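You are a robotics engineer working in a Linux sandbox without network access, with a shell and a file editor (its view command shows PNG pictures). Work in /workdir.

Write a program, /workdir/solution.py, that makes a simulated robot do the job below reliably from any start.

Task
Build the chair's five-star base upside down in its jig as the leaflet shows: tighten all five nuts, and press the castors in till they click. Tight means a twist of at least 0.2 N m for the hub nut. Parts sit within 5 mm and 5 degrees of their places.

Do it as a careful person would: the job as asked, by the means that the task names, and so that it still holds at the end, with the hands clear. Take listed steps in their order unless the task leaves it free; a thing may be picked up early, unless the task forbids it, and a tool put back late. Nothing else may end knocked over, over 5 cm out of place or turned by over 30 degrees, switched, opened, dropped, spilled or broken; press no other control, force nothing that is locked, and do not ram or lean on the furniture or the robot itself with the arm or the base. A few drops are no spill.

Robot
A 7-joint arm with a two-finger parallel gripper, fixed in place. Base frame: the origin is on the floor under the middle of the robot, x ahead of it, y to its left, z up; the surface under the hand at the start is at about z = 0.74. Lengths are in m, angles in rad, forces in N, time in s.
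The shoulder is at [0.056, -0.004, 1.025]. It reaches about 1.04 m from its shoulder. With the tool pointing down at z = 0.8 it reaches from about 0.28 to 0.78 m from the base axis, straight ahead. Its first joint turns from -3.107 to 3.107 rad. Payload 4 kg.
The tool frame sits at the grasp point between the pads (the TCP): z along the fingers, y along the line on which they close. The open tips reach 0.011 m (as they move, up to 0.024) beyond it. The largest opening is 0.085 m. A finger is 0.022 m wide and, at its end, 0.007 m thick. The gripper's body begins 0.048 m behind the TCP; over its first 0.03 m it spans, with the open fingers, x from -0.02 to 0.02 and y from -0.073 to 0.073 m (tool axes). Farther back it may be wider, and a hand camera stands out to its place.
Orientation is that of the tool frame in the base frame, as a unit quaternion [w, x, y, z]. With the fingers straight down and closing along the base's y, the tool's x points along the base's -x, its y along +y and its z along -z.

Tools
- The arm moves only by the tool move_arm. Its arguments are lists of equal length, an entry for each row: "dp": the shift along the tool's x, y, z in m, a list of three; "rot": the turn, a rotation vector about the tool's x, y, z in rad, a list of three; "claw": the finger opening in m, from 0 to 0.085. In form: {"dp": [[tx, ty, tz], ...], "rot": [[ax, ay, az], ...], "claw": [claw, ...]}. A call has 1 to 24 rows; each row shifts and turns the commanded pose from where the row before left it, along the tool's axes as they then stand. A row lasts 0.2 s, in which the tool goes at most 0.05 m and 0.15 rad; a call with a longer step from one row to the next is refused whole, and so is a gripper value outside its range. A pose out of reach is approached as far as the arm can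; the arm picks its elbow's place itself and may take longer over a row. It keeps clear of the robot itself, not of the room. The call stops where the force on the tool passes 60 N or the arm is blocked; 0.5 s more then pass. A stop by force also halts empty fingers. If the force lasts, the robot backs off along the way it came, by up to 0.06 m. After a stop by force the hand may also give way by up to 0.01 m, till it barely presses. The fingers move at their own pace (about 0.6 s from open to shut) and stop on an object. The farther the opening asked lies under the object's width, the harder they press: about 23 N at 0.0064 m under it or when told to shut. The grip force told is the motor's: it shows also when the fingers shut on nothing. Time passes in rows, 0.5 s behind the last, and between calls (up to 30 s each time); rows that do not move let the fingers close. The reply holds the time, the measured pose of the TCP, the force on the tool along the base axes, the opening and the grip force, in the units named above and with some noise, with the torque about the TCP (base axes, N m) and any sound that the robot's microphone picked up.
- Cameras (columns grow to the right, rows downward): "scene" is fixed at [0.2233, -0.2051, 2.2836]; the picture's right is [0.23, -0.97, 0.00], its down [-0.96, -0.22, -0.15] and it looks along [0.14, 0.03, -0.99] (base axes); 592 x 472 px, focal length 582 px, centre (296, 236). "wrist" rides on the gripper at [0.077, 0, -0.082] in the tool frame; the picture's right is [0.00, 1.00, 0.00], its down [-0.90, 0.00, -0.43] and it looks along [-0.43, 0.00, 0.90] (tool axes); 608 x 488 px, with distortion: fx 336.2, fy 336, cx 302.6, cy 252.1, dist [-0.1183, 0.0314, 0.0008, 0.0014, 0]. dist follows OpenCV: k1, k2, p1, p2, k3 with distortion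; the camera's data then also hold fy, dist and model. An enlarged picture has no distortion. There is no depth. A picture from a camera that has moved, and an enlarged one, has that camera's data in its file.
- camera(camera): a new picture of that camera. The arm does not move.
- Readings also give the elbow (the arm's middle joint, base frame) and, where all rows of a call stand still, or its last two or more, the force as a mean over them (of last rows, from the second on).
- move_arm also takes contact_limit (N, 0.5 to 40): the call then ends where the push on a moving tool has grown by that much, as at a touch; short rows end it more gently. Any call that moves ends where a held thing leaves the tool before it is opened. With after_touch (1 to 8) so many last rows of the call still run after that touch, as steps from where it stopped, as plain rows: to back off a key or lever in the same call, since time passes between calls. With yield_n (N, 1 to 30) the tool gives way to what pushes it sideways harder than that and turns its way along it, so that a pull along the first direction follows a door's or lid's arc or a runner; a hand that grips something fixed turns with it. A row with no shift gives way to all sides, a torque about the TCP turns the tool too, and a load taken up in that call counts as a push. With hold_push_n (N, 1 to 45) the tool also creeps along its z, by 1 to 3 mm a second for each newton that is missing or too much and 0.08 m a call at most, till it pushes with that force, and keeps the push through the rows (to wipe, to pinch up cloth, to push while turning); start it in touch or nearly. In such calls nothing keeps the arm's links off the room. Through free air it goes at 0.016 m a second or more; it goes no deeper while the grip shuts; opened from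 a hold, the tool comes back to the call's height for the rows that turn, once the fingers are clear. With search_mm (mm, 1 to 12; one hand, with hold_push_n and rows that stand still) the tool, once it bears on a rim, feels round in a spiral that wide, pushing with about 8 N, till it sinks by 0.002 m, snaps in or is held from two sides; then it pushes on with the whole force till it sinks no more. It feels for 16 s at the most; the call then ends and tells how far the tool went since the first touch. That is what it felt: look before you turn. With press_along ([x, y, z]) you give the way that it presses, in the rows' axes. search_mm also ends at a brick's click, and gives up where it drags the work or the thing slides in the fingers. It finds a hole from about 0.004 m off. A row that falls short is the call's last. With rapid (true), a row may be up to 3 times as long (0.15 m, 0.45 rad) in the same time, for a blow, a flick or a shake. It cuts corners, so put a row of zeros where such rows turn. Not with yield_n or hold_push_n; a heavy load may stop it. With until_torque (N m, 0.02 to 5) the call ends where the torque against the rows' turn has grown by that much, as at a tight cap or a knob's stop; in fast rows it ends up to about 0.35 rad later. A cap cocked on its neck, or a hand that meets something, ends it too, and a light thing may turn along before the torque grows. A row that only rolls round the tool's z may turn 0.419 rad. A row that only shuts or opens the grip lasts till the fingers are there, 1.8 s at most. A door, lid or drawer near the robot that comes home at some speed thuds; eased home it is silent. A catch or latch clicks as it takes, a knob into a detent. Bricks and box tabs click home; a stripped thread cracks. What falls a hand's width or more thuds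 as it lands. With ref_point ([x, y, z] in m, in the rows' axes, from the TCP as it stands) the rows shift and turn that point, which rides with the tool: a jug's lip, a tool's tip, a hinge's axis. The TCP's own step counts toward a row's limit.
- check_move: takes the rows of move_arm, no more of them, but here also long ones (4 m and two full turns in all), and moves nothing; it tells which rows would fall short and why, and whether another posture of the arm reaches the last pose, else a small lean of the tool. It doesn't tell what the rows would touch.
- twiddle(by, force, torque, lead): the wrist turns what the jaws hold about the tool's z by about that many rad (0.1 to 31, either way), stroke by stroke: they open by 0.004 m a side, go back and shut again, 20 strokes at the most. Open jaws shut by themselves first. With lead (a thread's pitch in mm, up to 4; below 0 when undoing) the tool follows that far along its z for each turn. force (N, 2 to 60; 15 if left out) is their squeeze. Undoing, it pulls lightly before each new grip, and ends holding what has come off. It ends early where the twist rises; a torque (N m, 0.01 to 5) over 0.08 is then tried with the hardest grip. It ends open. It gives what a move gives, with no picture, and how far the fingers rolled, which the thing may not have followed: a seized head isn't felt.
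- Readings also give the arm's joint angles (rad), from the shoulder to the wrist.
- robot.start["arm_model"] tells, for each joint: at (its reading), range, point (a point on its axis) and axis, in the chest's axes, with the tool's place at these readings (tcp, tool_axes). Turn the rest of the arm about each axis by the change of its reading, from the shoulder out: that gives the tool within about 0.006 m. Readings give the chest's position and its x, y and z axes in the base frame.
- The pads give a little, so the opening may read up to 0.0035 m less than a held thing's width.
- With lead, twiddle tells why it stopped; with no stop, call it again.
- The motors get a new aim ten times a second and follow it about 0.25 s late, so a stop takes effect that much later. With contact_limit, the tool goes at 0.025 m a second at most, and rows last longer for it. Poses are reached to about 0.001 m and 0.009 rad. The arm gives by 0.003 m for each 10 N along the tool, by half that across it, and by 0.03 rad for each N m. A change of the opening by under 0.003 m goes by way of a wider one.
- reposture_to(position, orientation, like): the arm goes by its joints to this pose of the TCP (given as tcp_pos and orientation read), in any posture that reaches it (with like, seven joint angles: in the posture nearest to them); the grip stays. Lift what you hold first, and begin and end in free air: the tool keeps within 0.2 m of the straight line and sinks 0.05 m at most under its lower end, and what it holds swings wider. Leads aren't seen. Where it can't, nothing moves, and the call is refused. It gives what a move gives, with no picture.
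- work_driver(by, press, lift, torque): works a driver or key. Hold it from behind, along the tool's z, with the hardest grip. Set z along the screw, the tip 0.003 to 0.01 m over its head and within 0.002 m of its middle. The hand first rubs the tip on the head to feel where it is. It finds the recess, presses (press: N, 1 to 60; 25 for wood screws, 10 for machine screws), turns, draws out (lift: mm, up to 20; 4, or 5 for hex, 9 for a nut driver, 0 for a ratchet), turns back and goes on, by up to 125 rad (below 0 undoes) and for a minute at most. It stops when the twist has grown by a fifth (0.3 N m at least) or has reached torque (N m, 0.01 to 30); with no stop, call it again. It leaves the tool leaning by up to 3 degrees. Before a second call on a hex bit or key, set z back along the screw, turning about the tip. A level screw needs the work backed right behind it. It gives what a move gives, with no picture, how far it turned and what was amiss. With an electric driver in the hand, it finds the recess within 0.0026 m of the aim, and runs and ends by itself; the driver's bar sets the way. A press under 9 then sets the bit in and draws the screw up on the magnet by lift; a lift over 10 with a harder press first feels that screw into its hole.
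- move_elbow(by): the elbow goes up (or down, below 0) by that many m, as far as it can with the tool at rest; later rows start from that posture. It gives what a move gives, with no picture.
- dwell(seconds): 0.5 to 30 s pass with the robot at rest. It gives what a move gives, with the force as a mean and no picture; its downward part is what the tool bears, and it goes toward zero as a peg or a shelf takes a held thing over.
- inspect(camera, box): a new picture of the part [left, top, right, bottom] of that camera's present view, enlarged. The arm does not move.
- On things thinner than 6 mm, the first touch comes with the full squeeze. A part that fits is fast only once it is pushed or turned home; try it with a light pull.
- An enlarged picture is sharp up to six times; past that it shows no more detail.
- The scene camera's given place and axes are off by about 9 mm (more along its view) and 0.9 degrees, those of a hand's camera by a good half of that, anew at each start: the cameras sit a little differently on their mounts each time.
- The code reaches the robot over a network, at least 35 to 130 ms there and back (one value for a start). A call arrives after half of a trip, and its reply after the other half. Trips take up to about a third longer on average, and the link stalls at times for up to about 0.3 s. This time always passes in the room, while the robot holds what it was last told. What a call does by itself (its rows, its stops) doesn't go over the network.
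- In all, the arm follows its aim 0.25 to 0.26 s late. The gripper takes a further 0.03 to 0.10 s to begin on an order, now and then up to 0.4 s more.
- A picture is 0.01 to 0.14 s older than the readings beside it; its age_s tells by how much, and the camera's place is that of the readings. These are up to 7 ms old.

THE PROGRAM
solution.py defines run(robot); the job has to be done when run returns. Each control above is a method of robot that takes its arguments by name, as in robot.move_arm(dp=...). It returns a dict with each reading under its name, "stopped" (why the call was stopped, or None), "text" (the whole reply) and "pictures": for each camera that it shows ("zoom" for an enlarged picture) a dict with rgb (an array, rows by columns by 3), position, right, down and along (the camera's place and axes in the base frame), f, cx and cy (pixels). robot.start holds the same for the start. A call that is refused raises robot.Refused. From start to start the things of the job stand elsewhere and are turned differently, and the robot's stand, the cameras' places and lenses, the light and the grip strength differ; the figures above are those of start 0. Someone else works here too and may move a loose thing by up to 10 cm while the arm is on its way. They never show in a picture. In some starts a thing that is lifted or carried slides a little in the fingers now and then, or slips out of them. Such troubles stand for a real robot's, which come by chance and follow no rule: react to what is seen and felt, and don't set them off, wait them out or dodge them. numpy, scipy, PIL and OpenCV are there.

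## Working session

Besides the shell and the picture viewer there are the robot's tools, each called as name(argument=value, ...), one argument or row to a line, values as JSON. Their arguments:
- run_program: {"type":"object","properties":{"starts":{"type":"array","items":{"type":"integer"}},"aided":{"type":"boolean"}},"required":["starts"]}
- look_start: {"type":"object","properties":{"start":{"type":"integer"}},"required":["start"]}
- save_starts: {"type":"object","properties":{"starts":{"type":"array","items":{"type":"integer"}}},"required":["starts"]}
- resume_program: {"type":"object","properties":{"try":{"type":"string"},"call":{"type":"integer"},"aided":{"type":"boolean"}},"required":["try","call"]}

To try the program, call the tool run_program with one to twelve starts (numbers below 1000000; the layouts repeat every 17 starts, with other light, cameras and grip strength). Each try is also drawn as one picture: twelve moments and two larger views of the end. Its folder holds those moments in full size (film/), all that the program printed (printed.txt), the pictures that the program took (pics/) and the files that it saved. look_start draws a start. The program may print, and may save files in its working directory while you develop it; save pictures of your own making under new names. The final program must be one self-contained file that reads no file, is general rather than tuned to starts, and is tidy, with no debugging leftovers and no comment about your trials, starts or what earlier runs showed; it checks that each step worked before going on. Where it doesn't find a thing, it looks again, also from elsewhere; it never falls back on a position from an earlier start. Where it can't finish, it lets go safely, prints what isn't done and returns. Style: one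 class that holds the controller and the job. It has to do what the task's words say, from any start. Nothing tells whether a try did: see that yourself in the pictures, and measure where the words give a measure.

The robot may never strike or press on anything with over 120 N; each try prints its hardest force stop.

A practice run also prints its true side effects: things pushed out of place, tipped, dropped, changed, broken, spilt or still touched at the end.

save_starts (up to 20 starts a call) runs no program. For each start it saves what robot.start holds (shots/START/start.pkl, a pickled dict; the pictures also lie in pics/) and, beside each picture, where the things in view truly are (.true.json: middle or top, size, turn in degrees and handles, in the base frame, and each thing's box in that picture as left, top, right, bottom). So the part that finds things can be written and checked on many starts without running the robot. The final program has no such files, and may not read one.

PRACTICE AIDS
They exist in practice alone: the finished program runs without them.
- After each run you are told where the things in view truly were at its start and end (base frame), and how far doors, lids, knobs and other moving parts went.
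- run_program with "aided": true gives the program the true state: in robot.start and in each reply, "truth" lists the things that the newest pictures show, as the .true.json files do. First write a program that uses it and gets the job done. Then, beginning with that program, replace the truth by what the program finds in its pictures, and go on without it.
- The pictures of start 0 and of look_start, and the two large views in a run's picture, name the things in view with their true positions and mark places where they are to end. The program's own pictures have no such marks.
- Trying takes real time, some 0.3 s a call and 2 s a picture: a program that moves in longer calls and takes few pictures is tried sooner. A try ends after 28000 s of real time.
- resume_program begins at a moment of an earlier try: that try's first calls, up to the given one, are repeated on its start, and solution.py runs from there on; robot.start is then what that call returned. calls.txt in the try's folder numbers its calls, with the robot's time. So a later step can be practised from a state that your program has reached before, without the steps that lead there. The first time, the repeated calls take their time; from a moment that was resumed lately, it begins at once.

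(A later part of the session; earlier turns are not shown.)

View /workdir/dev/v.png

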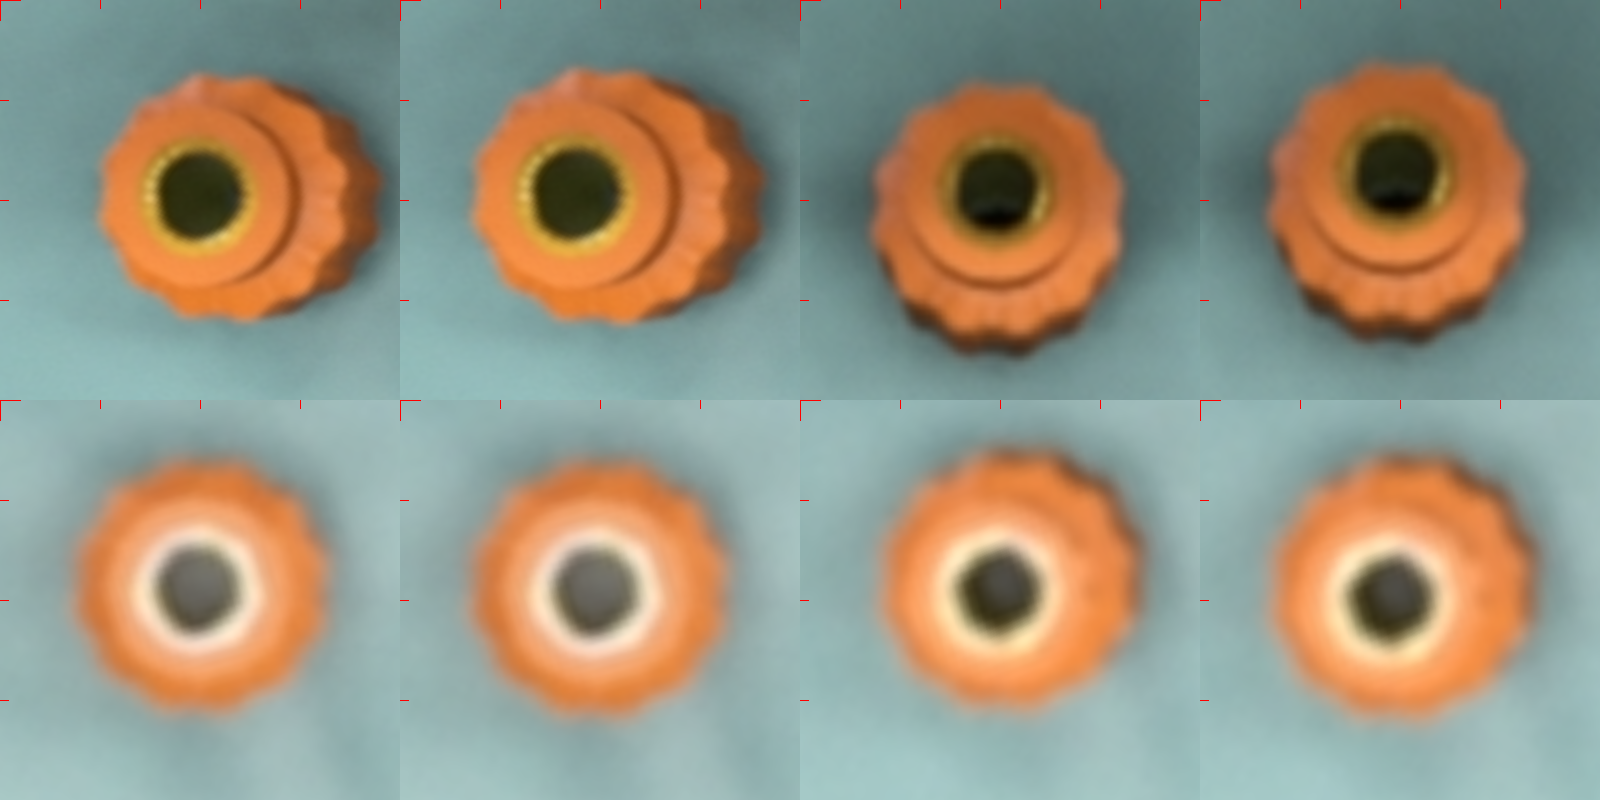

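```bash
cd /workdir; wc -l src/* dev/*.py; cat src/a_head.py src/c_class.py src/d_move.py
```

```text
   273 src/a_head.py
   147 src/b_see.py
    18 src/c_class.py
   104 src/d_move.py
   183 src/e_find.py
   183 src/f_hand.py
   173 src/g_job.py
    14 dev/a1.py
    82 dev/base0.py
     8 dev/build.py
    41 dev/cal0.py
    22 dev/dims1.py
    40 dev/dims2.py
    36 dev/dims3.py
    13 dev/ev.py
    86 dev/geo.py
    21 dev/hubplan.py
    55 dev/kin.py
    20 dev/mont.py
    15 dev/notes.py
    42 dev/off.py
    16 dev/r1.py
    52 dev/r2.py
    10 dev/r3.py
    37 dev/r4.py
     5 dev/show.py
    15 dev/t1.py
     7 dev/t2.py
    12 dev/t3.py
    19 dev/t4.py
    10 dev/t5.py
    36 dev/t6.py
    19 dev/t7.py
     8 dev/t8.py
     8 dev/truths.py
    96 dev/x.py
  1926 total
"""Builds a chair's five-star base upside down in its jig: hub, legs, clamp plate, nuts, castors.

Every part is a model made of convex solids. The wrist camera finds a part by its colour and outline and
measures it, on the table and again in the hand, by fitting the model's edges to the picture. Poses are
4x4 matrices in the base frame. A step that fails raises RuntimeError and is tried again from a new look.
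"""
from itertools import product
from types import SimpleNamespace

import cv2
import numpy as np
from numpy.linalg import inv, norm
from scipy import ndimage
from scipy.spatial import ConvexHull
from scipy.spatial.transform import Rotation

UP = np.array([0.0, 0.0, 1.0])
FIFTH = 2 * np.pi / 5
TABLE = 0.74                   # rough height of the table; the jig gives the exact one
SHOULDER = np.array([0.06, 0.0, 1.025])
UPPER_ARM, FOREARM, WRIST = 0.421, 0.314, 0.3095
SPAN = (0.255, 0.725)          # usable distances from the shoulder to the wrist joint
OPEN = 0.085
CELL = 0.003                   # grid of the colour maps

STUD_CIRCLE, STUD_TOP = 0.066, 0.0595      # on the hub, from its underside
LEG_LENGTH, SOCKET_TOP = 0.204, 0.038      # on a leg, from the foot of its root hole
AXLE = (0.019, 0.0, 0.063)                 # on a castor, from the end of its stem
PITCH_MM, THREAD = 1.25, 0.0066            # a nut's pitch, and how far it is screwed down


def pose(at=(0, 0, 0), turn=(0, 0, 0)):
    """Pose from a position and a rotation vector."""
    result = np.eye(4)
    result[:3, :3], result[:3, 3] = Rotation.from_rotvec(turn).as_matrix(), at
    return result


def spin(angle):
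    return pose(turn=angle * UP)


def raised(frame, height):
    return pose(height * UP) @ frame


def placed(frame, points):
    return np.asarray(points) @ frame[:3, :3].T + frame[:3, 3]


def rotation(frame):
    return Rotation.from_matrix(frame[:3, :3]).as_rotvec()


def yaw(frame):
    """Turn about the vertical of a pose, or of each in an array, whether its z points up or down."""
    sign = np.sign(frame[..., 2, 2])
    return np.arctan2(frame[..., 1, 0] - sign * frame[..., 0, 1], frame[..., 0, 0] + sign * frame[..., 1, 1])


def tilt(frame):
    return np.arccos(np.clip(frame[..., 2, 2], -1, 1))


def wrap(angle):
    return (angle + np.pi) % (2 * np.pi) - np.pi


def polar(point):
    """Bearing and distance of a point from the arm's first joint."""
    x, y = point[..., 0] - SHOULDER[0], point[..., 1] - SHOULDER[1]
    return np.arctan2(y, x), np.hypot(x, y)


def around(bearing, distance, height):
    return np.array([SHOULDER[0] + distance * np.cos(bearing), SHOULDER[1] + distance * np.sin(bearing), height])


def hand_pose(at, heading, lean=0.0):
    """Fingers down and the camera towards the heading; lean swings the fingertips that way."""
    return pose(at, heading * UP) @ pose(turn=(0, -lean, 0)) @ pose(turn=(np.pi, 0, 0))


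def in_reach(tool):
    """Whether the arm, elbow up, gets to a tool pose with its wrist neither straight nor bent to the limit."""
    line = tool[..., :3, 3] - WRIST * tool[..., :3, 2] - SHOULDER
    span, level = norm(line, axis=-1), norm(line[..., :2], axis=-1)
    cosine = (FOREARM ** 2 + span ** 2 - UPPER_ARM ** 2) / (2 * FOREARM * span)
    slope = np.arctan2(line[..., 2], level) - np.arccos(np.clip(cosine, -1, 1))
    bend = np.cos(slope) * (line[..., :2] * tool[..., :2, 2]).sum(-1) / level + np.sin(slope) * tool[..., 2, 2]
    return (SPAN[0] < span) & (span < SPAN[1]) & (np.cos(2.0) < bend) & (bend < np.cos(0.15))


def strain(tool):
    """How awkward a tool pose is for the arm; infinite where it or the way up from it is out of reach."""
    span = norm(tool[..., :3, 3] - WRIST * tool[..., :3, 2] - SHOULDER, axis=-1)
    cost = 0.3 * (np.pi - tilt(tool)) ** 2 + 0.003 * wrap(yaw(tool) - polar(tool[..., :3, 3])[0]) ** 2
    cost = cost + 5 * np.maximum(0, span - SPAN[1] + 0.03)
    return np.where(in_reach(tool) & in_reach(raised(tool, 0.05)), cost, np.inf)


def fingertip(width):
    """How far the fingertips reach beyond the TCP at this opening."""
    return np.sqrt(0.0575 ** 2 - (width / 2 - 0.0057) ** 2) - 0.033


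def circle(radius, x=0.0, y=0.0, corners=32):
    angles = np.arange(corners) * 2 * np.pi / corners
    return (x, y) + radius / np.cos(np.pi / corners) * np.c_[np.cos(angles), np.sin(angles)]


def rounded(centres, radius):
    """Outline of a convex polygon whose corners are arcs about these centres."""
    points = np.vstack([circle(radius, x, y, 20) for x, y in centres])
    return points[ConvexHull(points).vertices]


def oblong(start, end, half, radius):
    return rounded(product((start + radius, end - radius), (radius - half, half - radius)), radius)


def prism(outline, *heights):
    return np.vstack([np.c_[outline, np.full(len(outline), z)] for z in heights])


def fivefold(solids):
    return [placed(spin(k * FIFTH), solid) for k in range(5) for solid in solids]


def outside(body, points):
    """How far points lie outside a convex body."""
    return (points @ body.planes[:, :3].T + body.planes[:, 3]).max(1)


def edge_samples(start, end, one, other, spacing):
    """Samples of an edge: place, direction and the normals of the two faces that meet there."""
    count = max(1, round(norm(end - start) / spacing))
    return [(start + (k + 0.5) / count * (end - start), (end - start) / norm(end - start), one, other)
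            for k in range(count)]


def convex_body(corners, spacing):
    hull = ConvexHull(corners)
    normals, edges = hull.equations[:, :3], []
    for (face, k), other in np.ndenumerate(hull.neighbors):
        if other > face and normals[face] @ normals[other] < 0.9999:
            edges += edge_samples(*corners[np.delete(hull.simplices[face], k)], normals[face], normals[other], spacing)
    middle = corners.mean(0)
    return SimpleNamespace(corners=corners, planes=np.unique(hull.equations.round(6), axis=0), edges=np.array(edges),
                           middle=middle, radius=norm(corners - middle, axis=1).max())


def shape(solids, marks=(), bores=(), spacing=0.003):
    """Model from the corners of convex solids and from outlines on top faces; of a bore only the near side shows."""
    bodies, edges = [convex_body(corners, spacing) for corners in solids], []
    for body in bodies:
        gaps = [outside(other, body.edges[:, 0]) for other in bodies if other is not body]
        edges += list(body.edges[np.min(gaps, axis=0) > 1e-4] if gaps else body.edges)
    for outline, is_bore in [(mark, False) for mark in marks] + [(bore, True) for bore in bores]:
        for start, end in zip(outline, np.roll(outline, -1, 0)):
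            edges += edge_samples(start, end, UP, np.cross(UP, end - start) if is_bore else -UP, spacing)
    return SimpleNamespace(bodies=bodies, edges=np.array(edges), corners=np.vstack(solids))


def gap(model, frame, other, other_frame):
    """Least distance between two models, up to 0.02 m; below zero where they overlap."""
    least, relative = 0.02, inv(frame) @ other_frame
    for bodies, points in ((model.bodies, placed(relative, other.edges[:, 0])),
                           (other.bodies, placed(inv(relative), model.edges[:, 0]))):
        for body in bodies:
            near = points[norm(points - body.middle, axis=1) < body.radius + least]
            least = outside(body, near).min(initial=least)
    return least


def jig_shape():
    stop = placed(spin(FIFTH / 2), prism(oblong(0.079, 0.088, 0.017, 0.002), 0.012, 0.0185))
    arm = prism(oblong(0.0, 0.292, 0.0277, 0.008), 0.0, 0.012)
    pad = prism(oblong(0.225, 0.2866, 0.024, 0.003), 0.012, 0.02)
    return shape([prism(circle(0.101, corners=90), 0.0, 0.012)] + fivefold([arm, pad, stop]),
                 marks=fivefold([prism(circle(0.004, 0.15, corners=16), 0.0122)]), spacing=0.005)


def stud_solid(x):
    shank, end = circle(0.004, x, corners=16), circle(0.003, x, corners=16)
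    return np.vstack([prism(shank, 0.008, STUD_TOP - 0.001), prism(end, STUD_TOP)])


def pentagon_shape(thickness, collar, solids=(), bores=()):
    outline = rounded([0.0785 * spin(k * FIFTH)[:2, 0] for k in range(5)], 0.014)
    return shape([prism(outline, 0.0, thickness), prism(circle(0.0285), 0.0, collar)] + fivefold(solids),
                 bores=[prism(circle(0.025), collar)] + fivefold(bores))


def leg_shape():
    top = prism(oblong(-0.0135, 0.0335, 0.0135, 0.003), 0.032)
    root = np.vstack([prism(oblong(-0.015, 0.035, 0.015, 0.0045), 0.0, 0.0305), top])
    shaft = np.array([(x, side * (half - inset), z)
                      for x, half, height in ((0.035, 0.015, 0.031), (0.192, 0.0115, 0.024))
                      for side, (inset, z) in product((1, -1), ((0, 0), (0, height - 0.004), (0.004, height)))])
    boss = circle(0.0146, LEG_LENGTH)
    return shape([root, shaft, prism(boss, 0.0, SOCKET_TOP)],
                 marks=[top, prism(circle(0.0045, corners=24), 0.032), prism(boss, SOCKET_TOP),
                        prism(circle(0.0062, LEG_LENGTH, corners=24), SOCKET_TOP)])


def castor_shape():
    upright = pose(AXLE, (np.pi / 2, 0, 0))
    wheels = [np.vstack([prism(circle(0.0248), 0.0105 * side, 0.0228 * side),
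                         prism(circle(0.0238), 0.0098 * side, 0.024 * side)]) for side in (1, -1)]
    caps = [prism(circle(0.012), 0.024 * side, 0.0255 * side) for side in (1, -1)]
    stem = np.vstack([prism(circle(0.0053), 0.003, 0.022), prism(circle(0.004), 0.0)])
    housing = prism(oblong(-0.02, 0.02, 0.019, 0.008), -0.0099, 0.0099)
    barrel = prism(circle(0.0098), 0.022, 0.056)
    return shape([placed(upright, solid) for solid in wheels + caps + [housing]] + [stem, barrel], spacing=0.002)


def nut_shape():
    body = np.vstack([prism(circle(0.0123, corners=12), 0.004, 0.0135), prism(circle(0.0116, corners=12), 0.014)])
    return shape([body, prism(circle(0.007, corners=12), 0.0, 0.004)], spacing=0.0015,
                 marks=[prism(circle(radius, corners=24), 0.014) for radius in (0.0042, 0.0059)])


def hand_shape(width, tip=None, more=()):
    inner, tip = width / 2, tip or fingertip(width)
    links = [(0.011, [(inner, tip), (inner + 0.007, tip), (inner + 0.013, tip - 0.0375), (inner, tip - 0.0375)]),
             (0.0135, [(inner + 0.013, tip - 0.033), (inner + 0.031, tip - 0.048), (0.07, -0.085), (0.02, -0.08)]),
             (0.0195, [(inner + 0.003, tip - 0.04), (inner + 0.014, tip - 0.044), (0.02, -0.08), (0.01, -0.07)])]
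    fingers = [np.array([(x, side * y, z) for x in (half, -half) for y, z in outline])
               for (half, outline), side in product(links, (1, -1))]
    return shape(fingers + [prism(circle(0.04, corners=12), -0.078, -0.16), *more], spacing=0.005)


def part_kinds():
    """For each kind of part: how it looks, lies, is gripped and is put in place.

    level: height of its outline. fold: its symmetry. turns: ways round that look alike from above. support: least
    share of its edges that must show. attitudes: turns from upright in which it may lie or be set down.
    holds: points between the pads, each with its closing line and a cost. bite: how far the fingertips pass that point.
    side: the hand's largest sideways lean on it. entry: height over the seat at which the close fit begins.
    pins: the points that have to line up there. front: how far they must stand out on the camera's side.
    feel: the push that tells a miss.
    """
    def kind(name, model, **traits):
        usual = dict(count=5, colour="grey", fold=1, turns=1, twist=0.08, rest=np.eye(4), attitudes=[(0, 0, 0)],
                     support=0.45, side=0.0, pins=[(0, 0, 0)], front=-1.0, feel=2.0)
        return SimpleNamespace(name=name, model=model, middle=model.corners.mean(0), **{**usual, **traits})

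    def all_round(height, count):
        return [((0, 0, height), spin(np.pi * k / count)[:3, 0], 0.0) for k in range(count)]

    x, y, z = np.eye(3)
    studs = [placed(spin(k * FIFTH), (STUD_CIRCLE, 0, 0)) for k in range(5)]
    hole = prism(circle(0.0045, STUD_CIRCLE, corners=16), 0.006)
    return (
        kind("jig", jig_shape(), colour="wood", level=0.012, fold=5),
        kind("hub", pentagon_shape(0.008, 0.0395, solids=[stud_solid(STUD_CIRCLE)]), count=1, level=0.006, fold=5,
             support=0.55, holds=all_round(0.032, 20), bite=0.012, width=0.0565, opening=0.072, entry=0.007, pins=studs),
        kind("leg", leg_shape(), level=0.03, turns=2,
             attitudes=[np.radians(roll) * x for roll in (0, 30, -30, 90, -90, 120, -120, 180)],
             holds=[((0.078, 0, 0.016), y, 0.0), ((0.078, 0, 0.0145), z, 0.0)], bite=0.012, width=0.0283, opening=0.042,
             side=0.45, entry=STUD_TOP - 0.008, front=0.03, feel=0.9),
        kind("clamp plate", pentagon_shape(0.006, 0.022, bores=[hole]), count=1, level=0.005, fold=5,
             holds=all_round(0.016, 20), bite=0.007, width=0.0565, opening=0.072, entry=STUD_TOP - 0.04, pins=studs),
        kind("nut", nut_shape(), colour="orange", level=0.011, fold=12, twist=0.26,
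             attitudes=[np.radians(roll) * x for roll in (0, 90, 180)], holds=all_round(0.009, 6), bite=0.006,
             width=0.0255, opening=0.038, side=0.25, entry=0.0065, feel=1.5),
        kind("castor", castor_shape(), level=0.07, turns=4, twist=0.25, support=0.55,
             rest=pose((0, 0, 0.0085), 0.05 * y), attitudes=[0.94 * y, -1.5 * y, np.pi / 2 * x, -np.pi / 2 * x],
             holds=[(AXLE, y, 0.0), (AXLE + 0.02 * y, x, 1.5), (AXLE - 0.02 * y, x, 1.5)], bite=0.016, width=0.052, opening=0.066,
             entry=0.0215, front=0.03))


class ChairBase:
    """The controller and the job."""

    def __init__(self, robot):
        self.robot = robot
        self.chance = np.random.default_rng(0)
        self.claw, self.heard = OPEN, ""
        self.read(robot.start)
        self.camera_in_tool = inv(self.tool) @ self.mount_of(robot.start["pictures"]["wrist"])
        self.correction = np.eye(4)     # the camera's true pose in its given one
        self.table, self.table_tint, self.desk = TABLE, None, None
        self.surveys = 0
        self.jig, *self.kinds = part_kinds()
        self.hub, self.leg, self.plate, self.nut, self.castor = self.kinds
        self.loose = []                 # things seen lying about: kind, frame, support
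        self.built = []                 # the jig and what is mounted in it: kind, frame, place
        self.held = None                # the thing in the hand: kind, grip, origin

    # Moving

    def read(self, reply):
        w, x, y, z = reply["orientation"]
        self.tool = pose(reply["tcp_pos"], Rotation.from_quat([x, y, z, w]).as_rotvec())
        self.width, self.roll = reply["width"], reply["joint angles"][6]
        self.force = np.array(reply.get("mean force", reply["force"]))
        self.heard += str(reply.get("heard") or "")
        return reply

    def follow(self, path, still=0, **options):
        """Runs through these tool poses, one a row, and rests for some rows. Returns why it stopped, if it did."""
        rows = [inv(before) @ after for before, after in zip([self.tool] + path, path)] + [np.eye(4)] * still
        stopped = None
        while rows and not stopped:
            batch, rows = rows[:24], rows[24:]
            stopped = self.read(self.robot.move_arm(dp=[row[:3, 3].tolist() for row in batch],
                                                    rot=[rotation(row).tolist() for row in batch],
                                                    claw=[self.claw] * len(batch), **options))["stopped"]
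            if self.held and (self.width < 0.5 * self.held.kind.width or "left the tool" in (stopped or "")):
                name, self.held = self.held.kind.name, None
                raise RuntimeError(f"the {name} slipped out of the fingers")
        return stopped

    def straight(self, target, step=0.03, **options):
        shift, turn = target[:3, 3] - self.tool[:3, 3], rotation(inv(self.tool) @ target)
        count = int(max(norm(shift) / step, norm(turn) / 0.1)) + 1
        return self.follow([pose(shift * k / count) @ self.tool @ pose(turn=turn * k / count)
                            for k in range(1, count + 1)], **options)

    def set_claw(self, opening):
        if opening != self.claw:
            self.claw = opening
            self.follow([], still=1)

    def weigh(self, rows=8):
        """Mean upward force on the tool at rest."""
        self.follow([], still=rows)
        return self.force[2]

    @staticmethod
    def within_reach(tool):
        """The nearest pose in reach at the same height and attitude."""
        wrist = placed(tool, (0, 0, -WRIST))
        bearing, distance = polar(wrist)
        limits = np.sqrt(np.maximum(np.square(SPAN) - (wrist[2] - SHOULDER[2]) ** 2, 0))
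        return pose(around(bearing, np.clip(distance, *limits), wrist[2]) - wrist) @ tool

    def hand(self, width, tip=None):
        """Model of the gripper with its camera and wrist."""
        camera = placed(self.camera_in_tool, prism(oblong(-0.025, 0.025, 0.022, 0.004), -0.03, 0.008))
        return hand_shape(width, tip, [camera, prism(circle(0.047, corners=8), -0.16, -WRIST)])

    def clear_height(self, target):
        """TCP height at which the hand and what it holds pass over everything on the way to the target."""
        way = np.linspace(self.tool[:2, 3], target[:2, 3], 12)
        top = self.table + 0.06
        for thing in self.loose + self.built:
            corners = placed(thing.frame, thing.kind.model.corners[::4])
            if norm(corners[:, None, :2] - way, axis=2).min() < 0.17:
                top = max(top, corners[:, 2].max())
        low = self.hand(self.width).corners
        if self.held:
            low = np.vstack([low, placed(self.held.grip, self.held.kind.model.corners)])
        return top + 0.018 - min((low @ end[2, :3]).min() for end in (self.tool, target))

    def travel(self, target):
        """Rises, swings round the first joint and sinks to the target, turning the hand the way its last joint allows."""
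        def coordinates(tool, roll):
            bearing, distance = polar(tool[:3, 3])
            level = hand_pose((0, 0, 0), yaw(tool))
            return np.r_[bearing, distance, tool[2, 3], roll + wrap(yaw(tool) - bearing - roll),
                         rotation(inv(level) @ tool)]

        start, end = coordinates(self.tool, self.roll), coordinates(target, 0.0)
        if abs(end[3]) > 2.9 and abs(end[3] - start[3]) > np.pi and abs(start[3]) > 2:
            end[3] -= 2 * np.pi * np.sign(end[3])
        corners, height = np.array([start, start, end, end]), self.clear_height(target)
        corners[1:3, 2] = np.maximum(corners[1:3, 2], height)
        step, path = 0.03 if self.held else 0.042, [self.tool]
        for before, after in zip(corners, corners[1:]):
            for point in np.linspace(before, after, int(norm((after - before) * [200, 200, 200, 50, 50, 50, 50])) + 2):
                tool = self.within_reach(hand_pose(around(*point[:3]), point[0] + point[3]) @ pose(turn=point[4:]))
                row = inv(path[-1]) @ tool
                if norm(row[:3, 3]) > step - 0.003 or norm(rotation(row)) > 0.115:
                    path.append(tool)
            path.append(tool)
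        stopped = self.follow(path[1:])
        error = inv(self.tool) @ tool
        if stopped and (norm(error[:3, 3]) > 0.015 or norm(rotation(error)) > 0.05):
            if norm(self.force) > 15 or self.tool[2, 3] < height - 0.01:
                raise RuntimeError(f"the arm was stopped on its way: {stopped}")
            self.repose(self.within_reach(raised(tool, max(0.0, height + 0.06 - tool[2, 3]))))
            self.straight(tool)

    def repose(self, target):
        """Goes to the target by the joints, where the present posture can't follow."""
        self.straight(self.within_reach(raised(self.tool, 0.06)))
        x, y, z, w = Rotation.from_matrix(target[:3, :3]).as_quat()
        try:
            self.read(self.robot.reposture_to(position=target[:3, 3].tolist(), orientation=[w, x, y, z]))
        except self.robot.Refused as reason:
            raise RuntimeError(f"the arm can't get there: {reason}")
```

```bash
cd /workdir; cat src/b_see.py
```

```text
    # Seeing

    @staticmethod
    def mount_of(data):
        axes = np.array([data["right"], data["down"], data["along"]]).T
        return pose(data["position"], Rotation.from_matrix(axes).as_rotvec())

    def picture(self):
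        """A new view from the wrist camera."""
        data = self.robot.camera(camera="wrist")["pictures"]["wrist"]
        return SimpleNamespace(image=cv2.GaussianBlur(data["rgb"].astype(np.float32), (0, 0), 0.8),
                               mount=self.mount_of(data), focal=np.array([data["f"], data.get("fy", data["f"])]),
                               centre=np.array([data["cx"], data["cy"]]) - 0.5, dist=data.get("dist", [0] * 5),
                               tool=self.tool, hand=hand_shape(self.width))

    def eye(self, view):
        return view.mount @ self.correction

    @staticmethod
    def pixels(view, points):
        """Pixels of points given in the camera's axes; those far outside its field stay far outside."""
        flat = points[..., :2] / np.maximum(points[..., 2:], 0.005)
        x, y = flat[..., 0], flat[..., 1]
        k1, k2, p1, p2, _ = view.dist
        square = np.minimum(x * x + y * y, 2.0)
        scale = 1 + k1 * square + k2 * square ** 2 + 2 * (p1 * y + p2 * x) * (square < 2.0)
        return (flat * scale[..., None] + square[..., None] * (p2, p1)) * view.focal + view.centre

    @staticmethod
    def hidden(points, eye, model, frame, margin):
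        """Which points the model, grown by the margin, hides from the eye."""
        points, eye = placed(inv(frame), points), placed(inv(frame), eye)
        rays = (points - eye) / norm(points - eye, axis=1)[:, None]
        result = np.zeros(len(points), bool)
        for body in model.bodies:
            near = norm(np.cross(rays, body.middle - eye), axis=1) < body.radius + 0.005
            normals, offsets = body.planes[:, :3], body.planes[:, 3] - margin
            start = points[near] @ normals.T + offsets
            slope = normals @ eye + offsets - start
            crossing = -start / np.where(slope == 0, 1e-12, slope)
            enter = np.where(slope < 0, crossing, 0).max(1, initial=0)
            leave = np.where(slope >= 0, crossing, 1).min(1, initial=1)
            result[near] |= enter < leave
        return result

    def outline(self, model, frame, view, cover):
        """The model's edge samples that show in a view; cover lists other things that may hide them."""
        eye = self.eye(view)
        sight = placed(inv(frame), eye[:3, 3]) - model.edges[:, 0]
        facing = (model.edges[:, 2:] * sight[:, None]).sum(2) > 0
        edges = model.edges[facing[:, 0] != facing[:, 1]]
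        points = placed(frame, edges[:, 0])
        spots = self.pixels(view, placed(inv(eye), points))
        shown = ((spots > 4) & (spots < np.array(view.image.shape[1::-1]) - 5)).all(1)
        screens = [(model, frame, -0.0002), (view.hand, view.tool, 0.001)] + [(m, f, 0.0005) for m, f in cover]
        for screen in screens:
            shown[shown] = ~self.hidden(points[shown], eye[:3, 3], *screen)
        return edges[shown]

    def edge_profiles(self, model, views, cover, change, values, spread):
        """Across each edge sample: how its place moves with the values, and the picture's contrast per half pixel."""
        slopes, lines = [], []
        for view in views:
            def in_camera(these):
                frame, correction = change(these)
                return inv(view.mount @ correction) @ frame

            edges = self.outline(model, change(values)[0], view, cover)
            frame = in_camera(values)
            spots = self.pixels(view, placed(frame, edges[:, 0]))
            along = self.pixels(view, placed(frame, edges[:, 0] + 1e-4 * edges[:, 1])) - spots
            across = np.c_[-along[:, 1], along[:, 0]] / norm(along, axis=1)[:, None]
            moved = [self.pixels(view, placed(in_camera(values + step), edges[:, 0]))
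                     for step in 1e-5 * np.eye(len(values))]
            slopes.append(((np.array(moved) - spots) * across).sum(2).T / 1e-5)
            lines.append((view.image, spots, across))
        slopes = np.vstack(slopes)
        reach = int(2 * min(90, 6 + 1.5 * norm(slopes * spread, axis=1).max(initial=0)))
        steps = np.arange(-reach, reach + 1)[None, :, None] / 2
        profiles = [cv2.remap(image, (spots[:, None] + steps * across[:, None]).astype(np.float32), None,
                              cv2.INTER_CUBIC, borderMode=cv2.BORDER_REPLICATE)
                    for image, spots, across in lines if len(spots)]
        if len(slopes) < 12:
            return None, None
        return slopes, 2 * norm(ndimage.gaussian_filter1d(np.vstack(profiles), 1.2, axis=1, order=1), axis=2)

    def search(self, slopes, strength, spread):
        """The change within the spread that puts most edge samples on edges, by a narrowing random search."""
        every = max(1, len(slopes) // 400)
        slopes, strength = slopes[::every], strength[::every]
        rows, reach = np.arange(len(slopes)), strength.shape[1] // 2
        typical = 2 * np.median(norm(slopes * spread, axis=1))
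        best = np.zeros((1, len(spread)))
        for scale in (1.0, 0.35, 0.12, 0.04):
            tries = best[self.chance.integers(len(best), size=2000)]
            tries = np.vstack([best, np.clip(tries + scale * self.chance.uniform(-1, 1, tries.shape), -1, 1)])
            slack = max(1.5, typical * scale / 6)
            reward = ndimage.gaussian_filter1d(ndimage.maximum_filter1d(strength, int(slack) * 2 + 1), slack / 2)
            columns = np.clip(reach + 2 * (tries * spread) @ slopes.T + 0.5, 0, 2 * reach).astype(int)
            best = tries[np.argsort(0.02 * (tries ** 2).mean(1) - reward[rows, columns].mean(1))[:25]]
        return best[0] * spread

    def align(self, model, views, change, spread, cover=()):
        """Fits values, each off by up to its spread; change(values) gives the model's pose and the camera's correction.

        Returns the values and the share of the model's edges that the pictures bear out.
        """
        spread = np.asarray(spread, float)
        values, support = np.zeros(len(spread)), 0.0
        for scale in (1.0, 0.2, 0.0, 0.0, 0.0):
            slopes, contrast = self.edge_profiles(model, views, cover, change, values, spread * scale)
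            if slopes is None:
                return values, 0.0
            before, after = np.roll(contrast, 1, 1), np.roll(contrast, -1, 1)
            strength = np.where((contrast >= before) & (contrast >= after), contrast ** 2 / (contrast ** 2 + 25), 0)
            if scale:
                values = values + self.search(slopes, strength, spread * scale)
                continue
            steps = (np.arange(contrast.shape[1]) - contrast.shape[1] // 2) / 2
            peak = np.arange(len(slopes)), np.argmax(strength * np.exp(-steps ** 2 / 6), axis=1)
            bend = np.minimum(before[peak] + after[peak] - 2 * contrast[peak], -1e-6)
            offsets = steps[peak[1]] + np.clip((before[peak] - after[peak]) / (4 * bend), -0.5, 0.5)
            step = np.zeros(len(values))
            for _ in range(6):
                misses = offsets - slopes @ step
                weighted = slopes.T * (strength[peak] / (1 + (misses / 0.6) ** 2))
                step = np.linalg.solve(weighted @ slopes + np.diag(6 / spread ** 2),
                                       weighted @ offsets - 6 * values / spread ** 2)
            values = values + step
            support = np.mean(strength[peak] * (abs(misses) < 1.2))
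        return values, support

    def measure(self, model, guess, views, spread, about=None, cover=()):
        """Pose of a model near a guess, and its support. The spread is along and round the axes of the frame about."""
        about = pose(guess[:3, 3]) if about is None else about
        spread = np.array(spread, float)
        free = spread > 0

        def change(values):
            full = np.zeros(6)
            full[free] = values
            return about @ pose(full[:3], full[3:]) @ inv(about) @ guess, self.correction

        values, support = self.align(model, views, change, spread[free], cover)
        return change(values)[0], support
```

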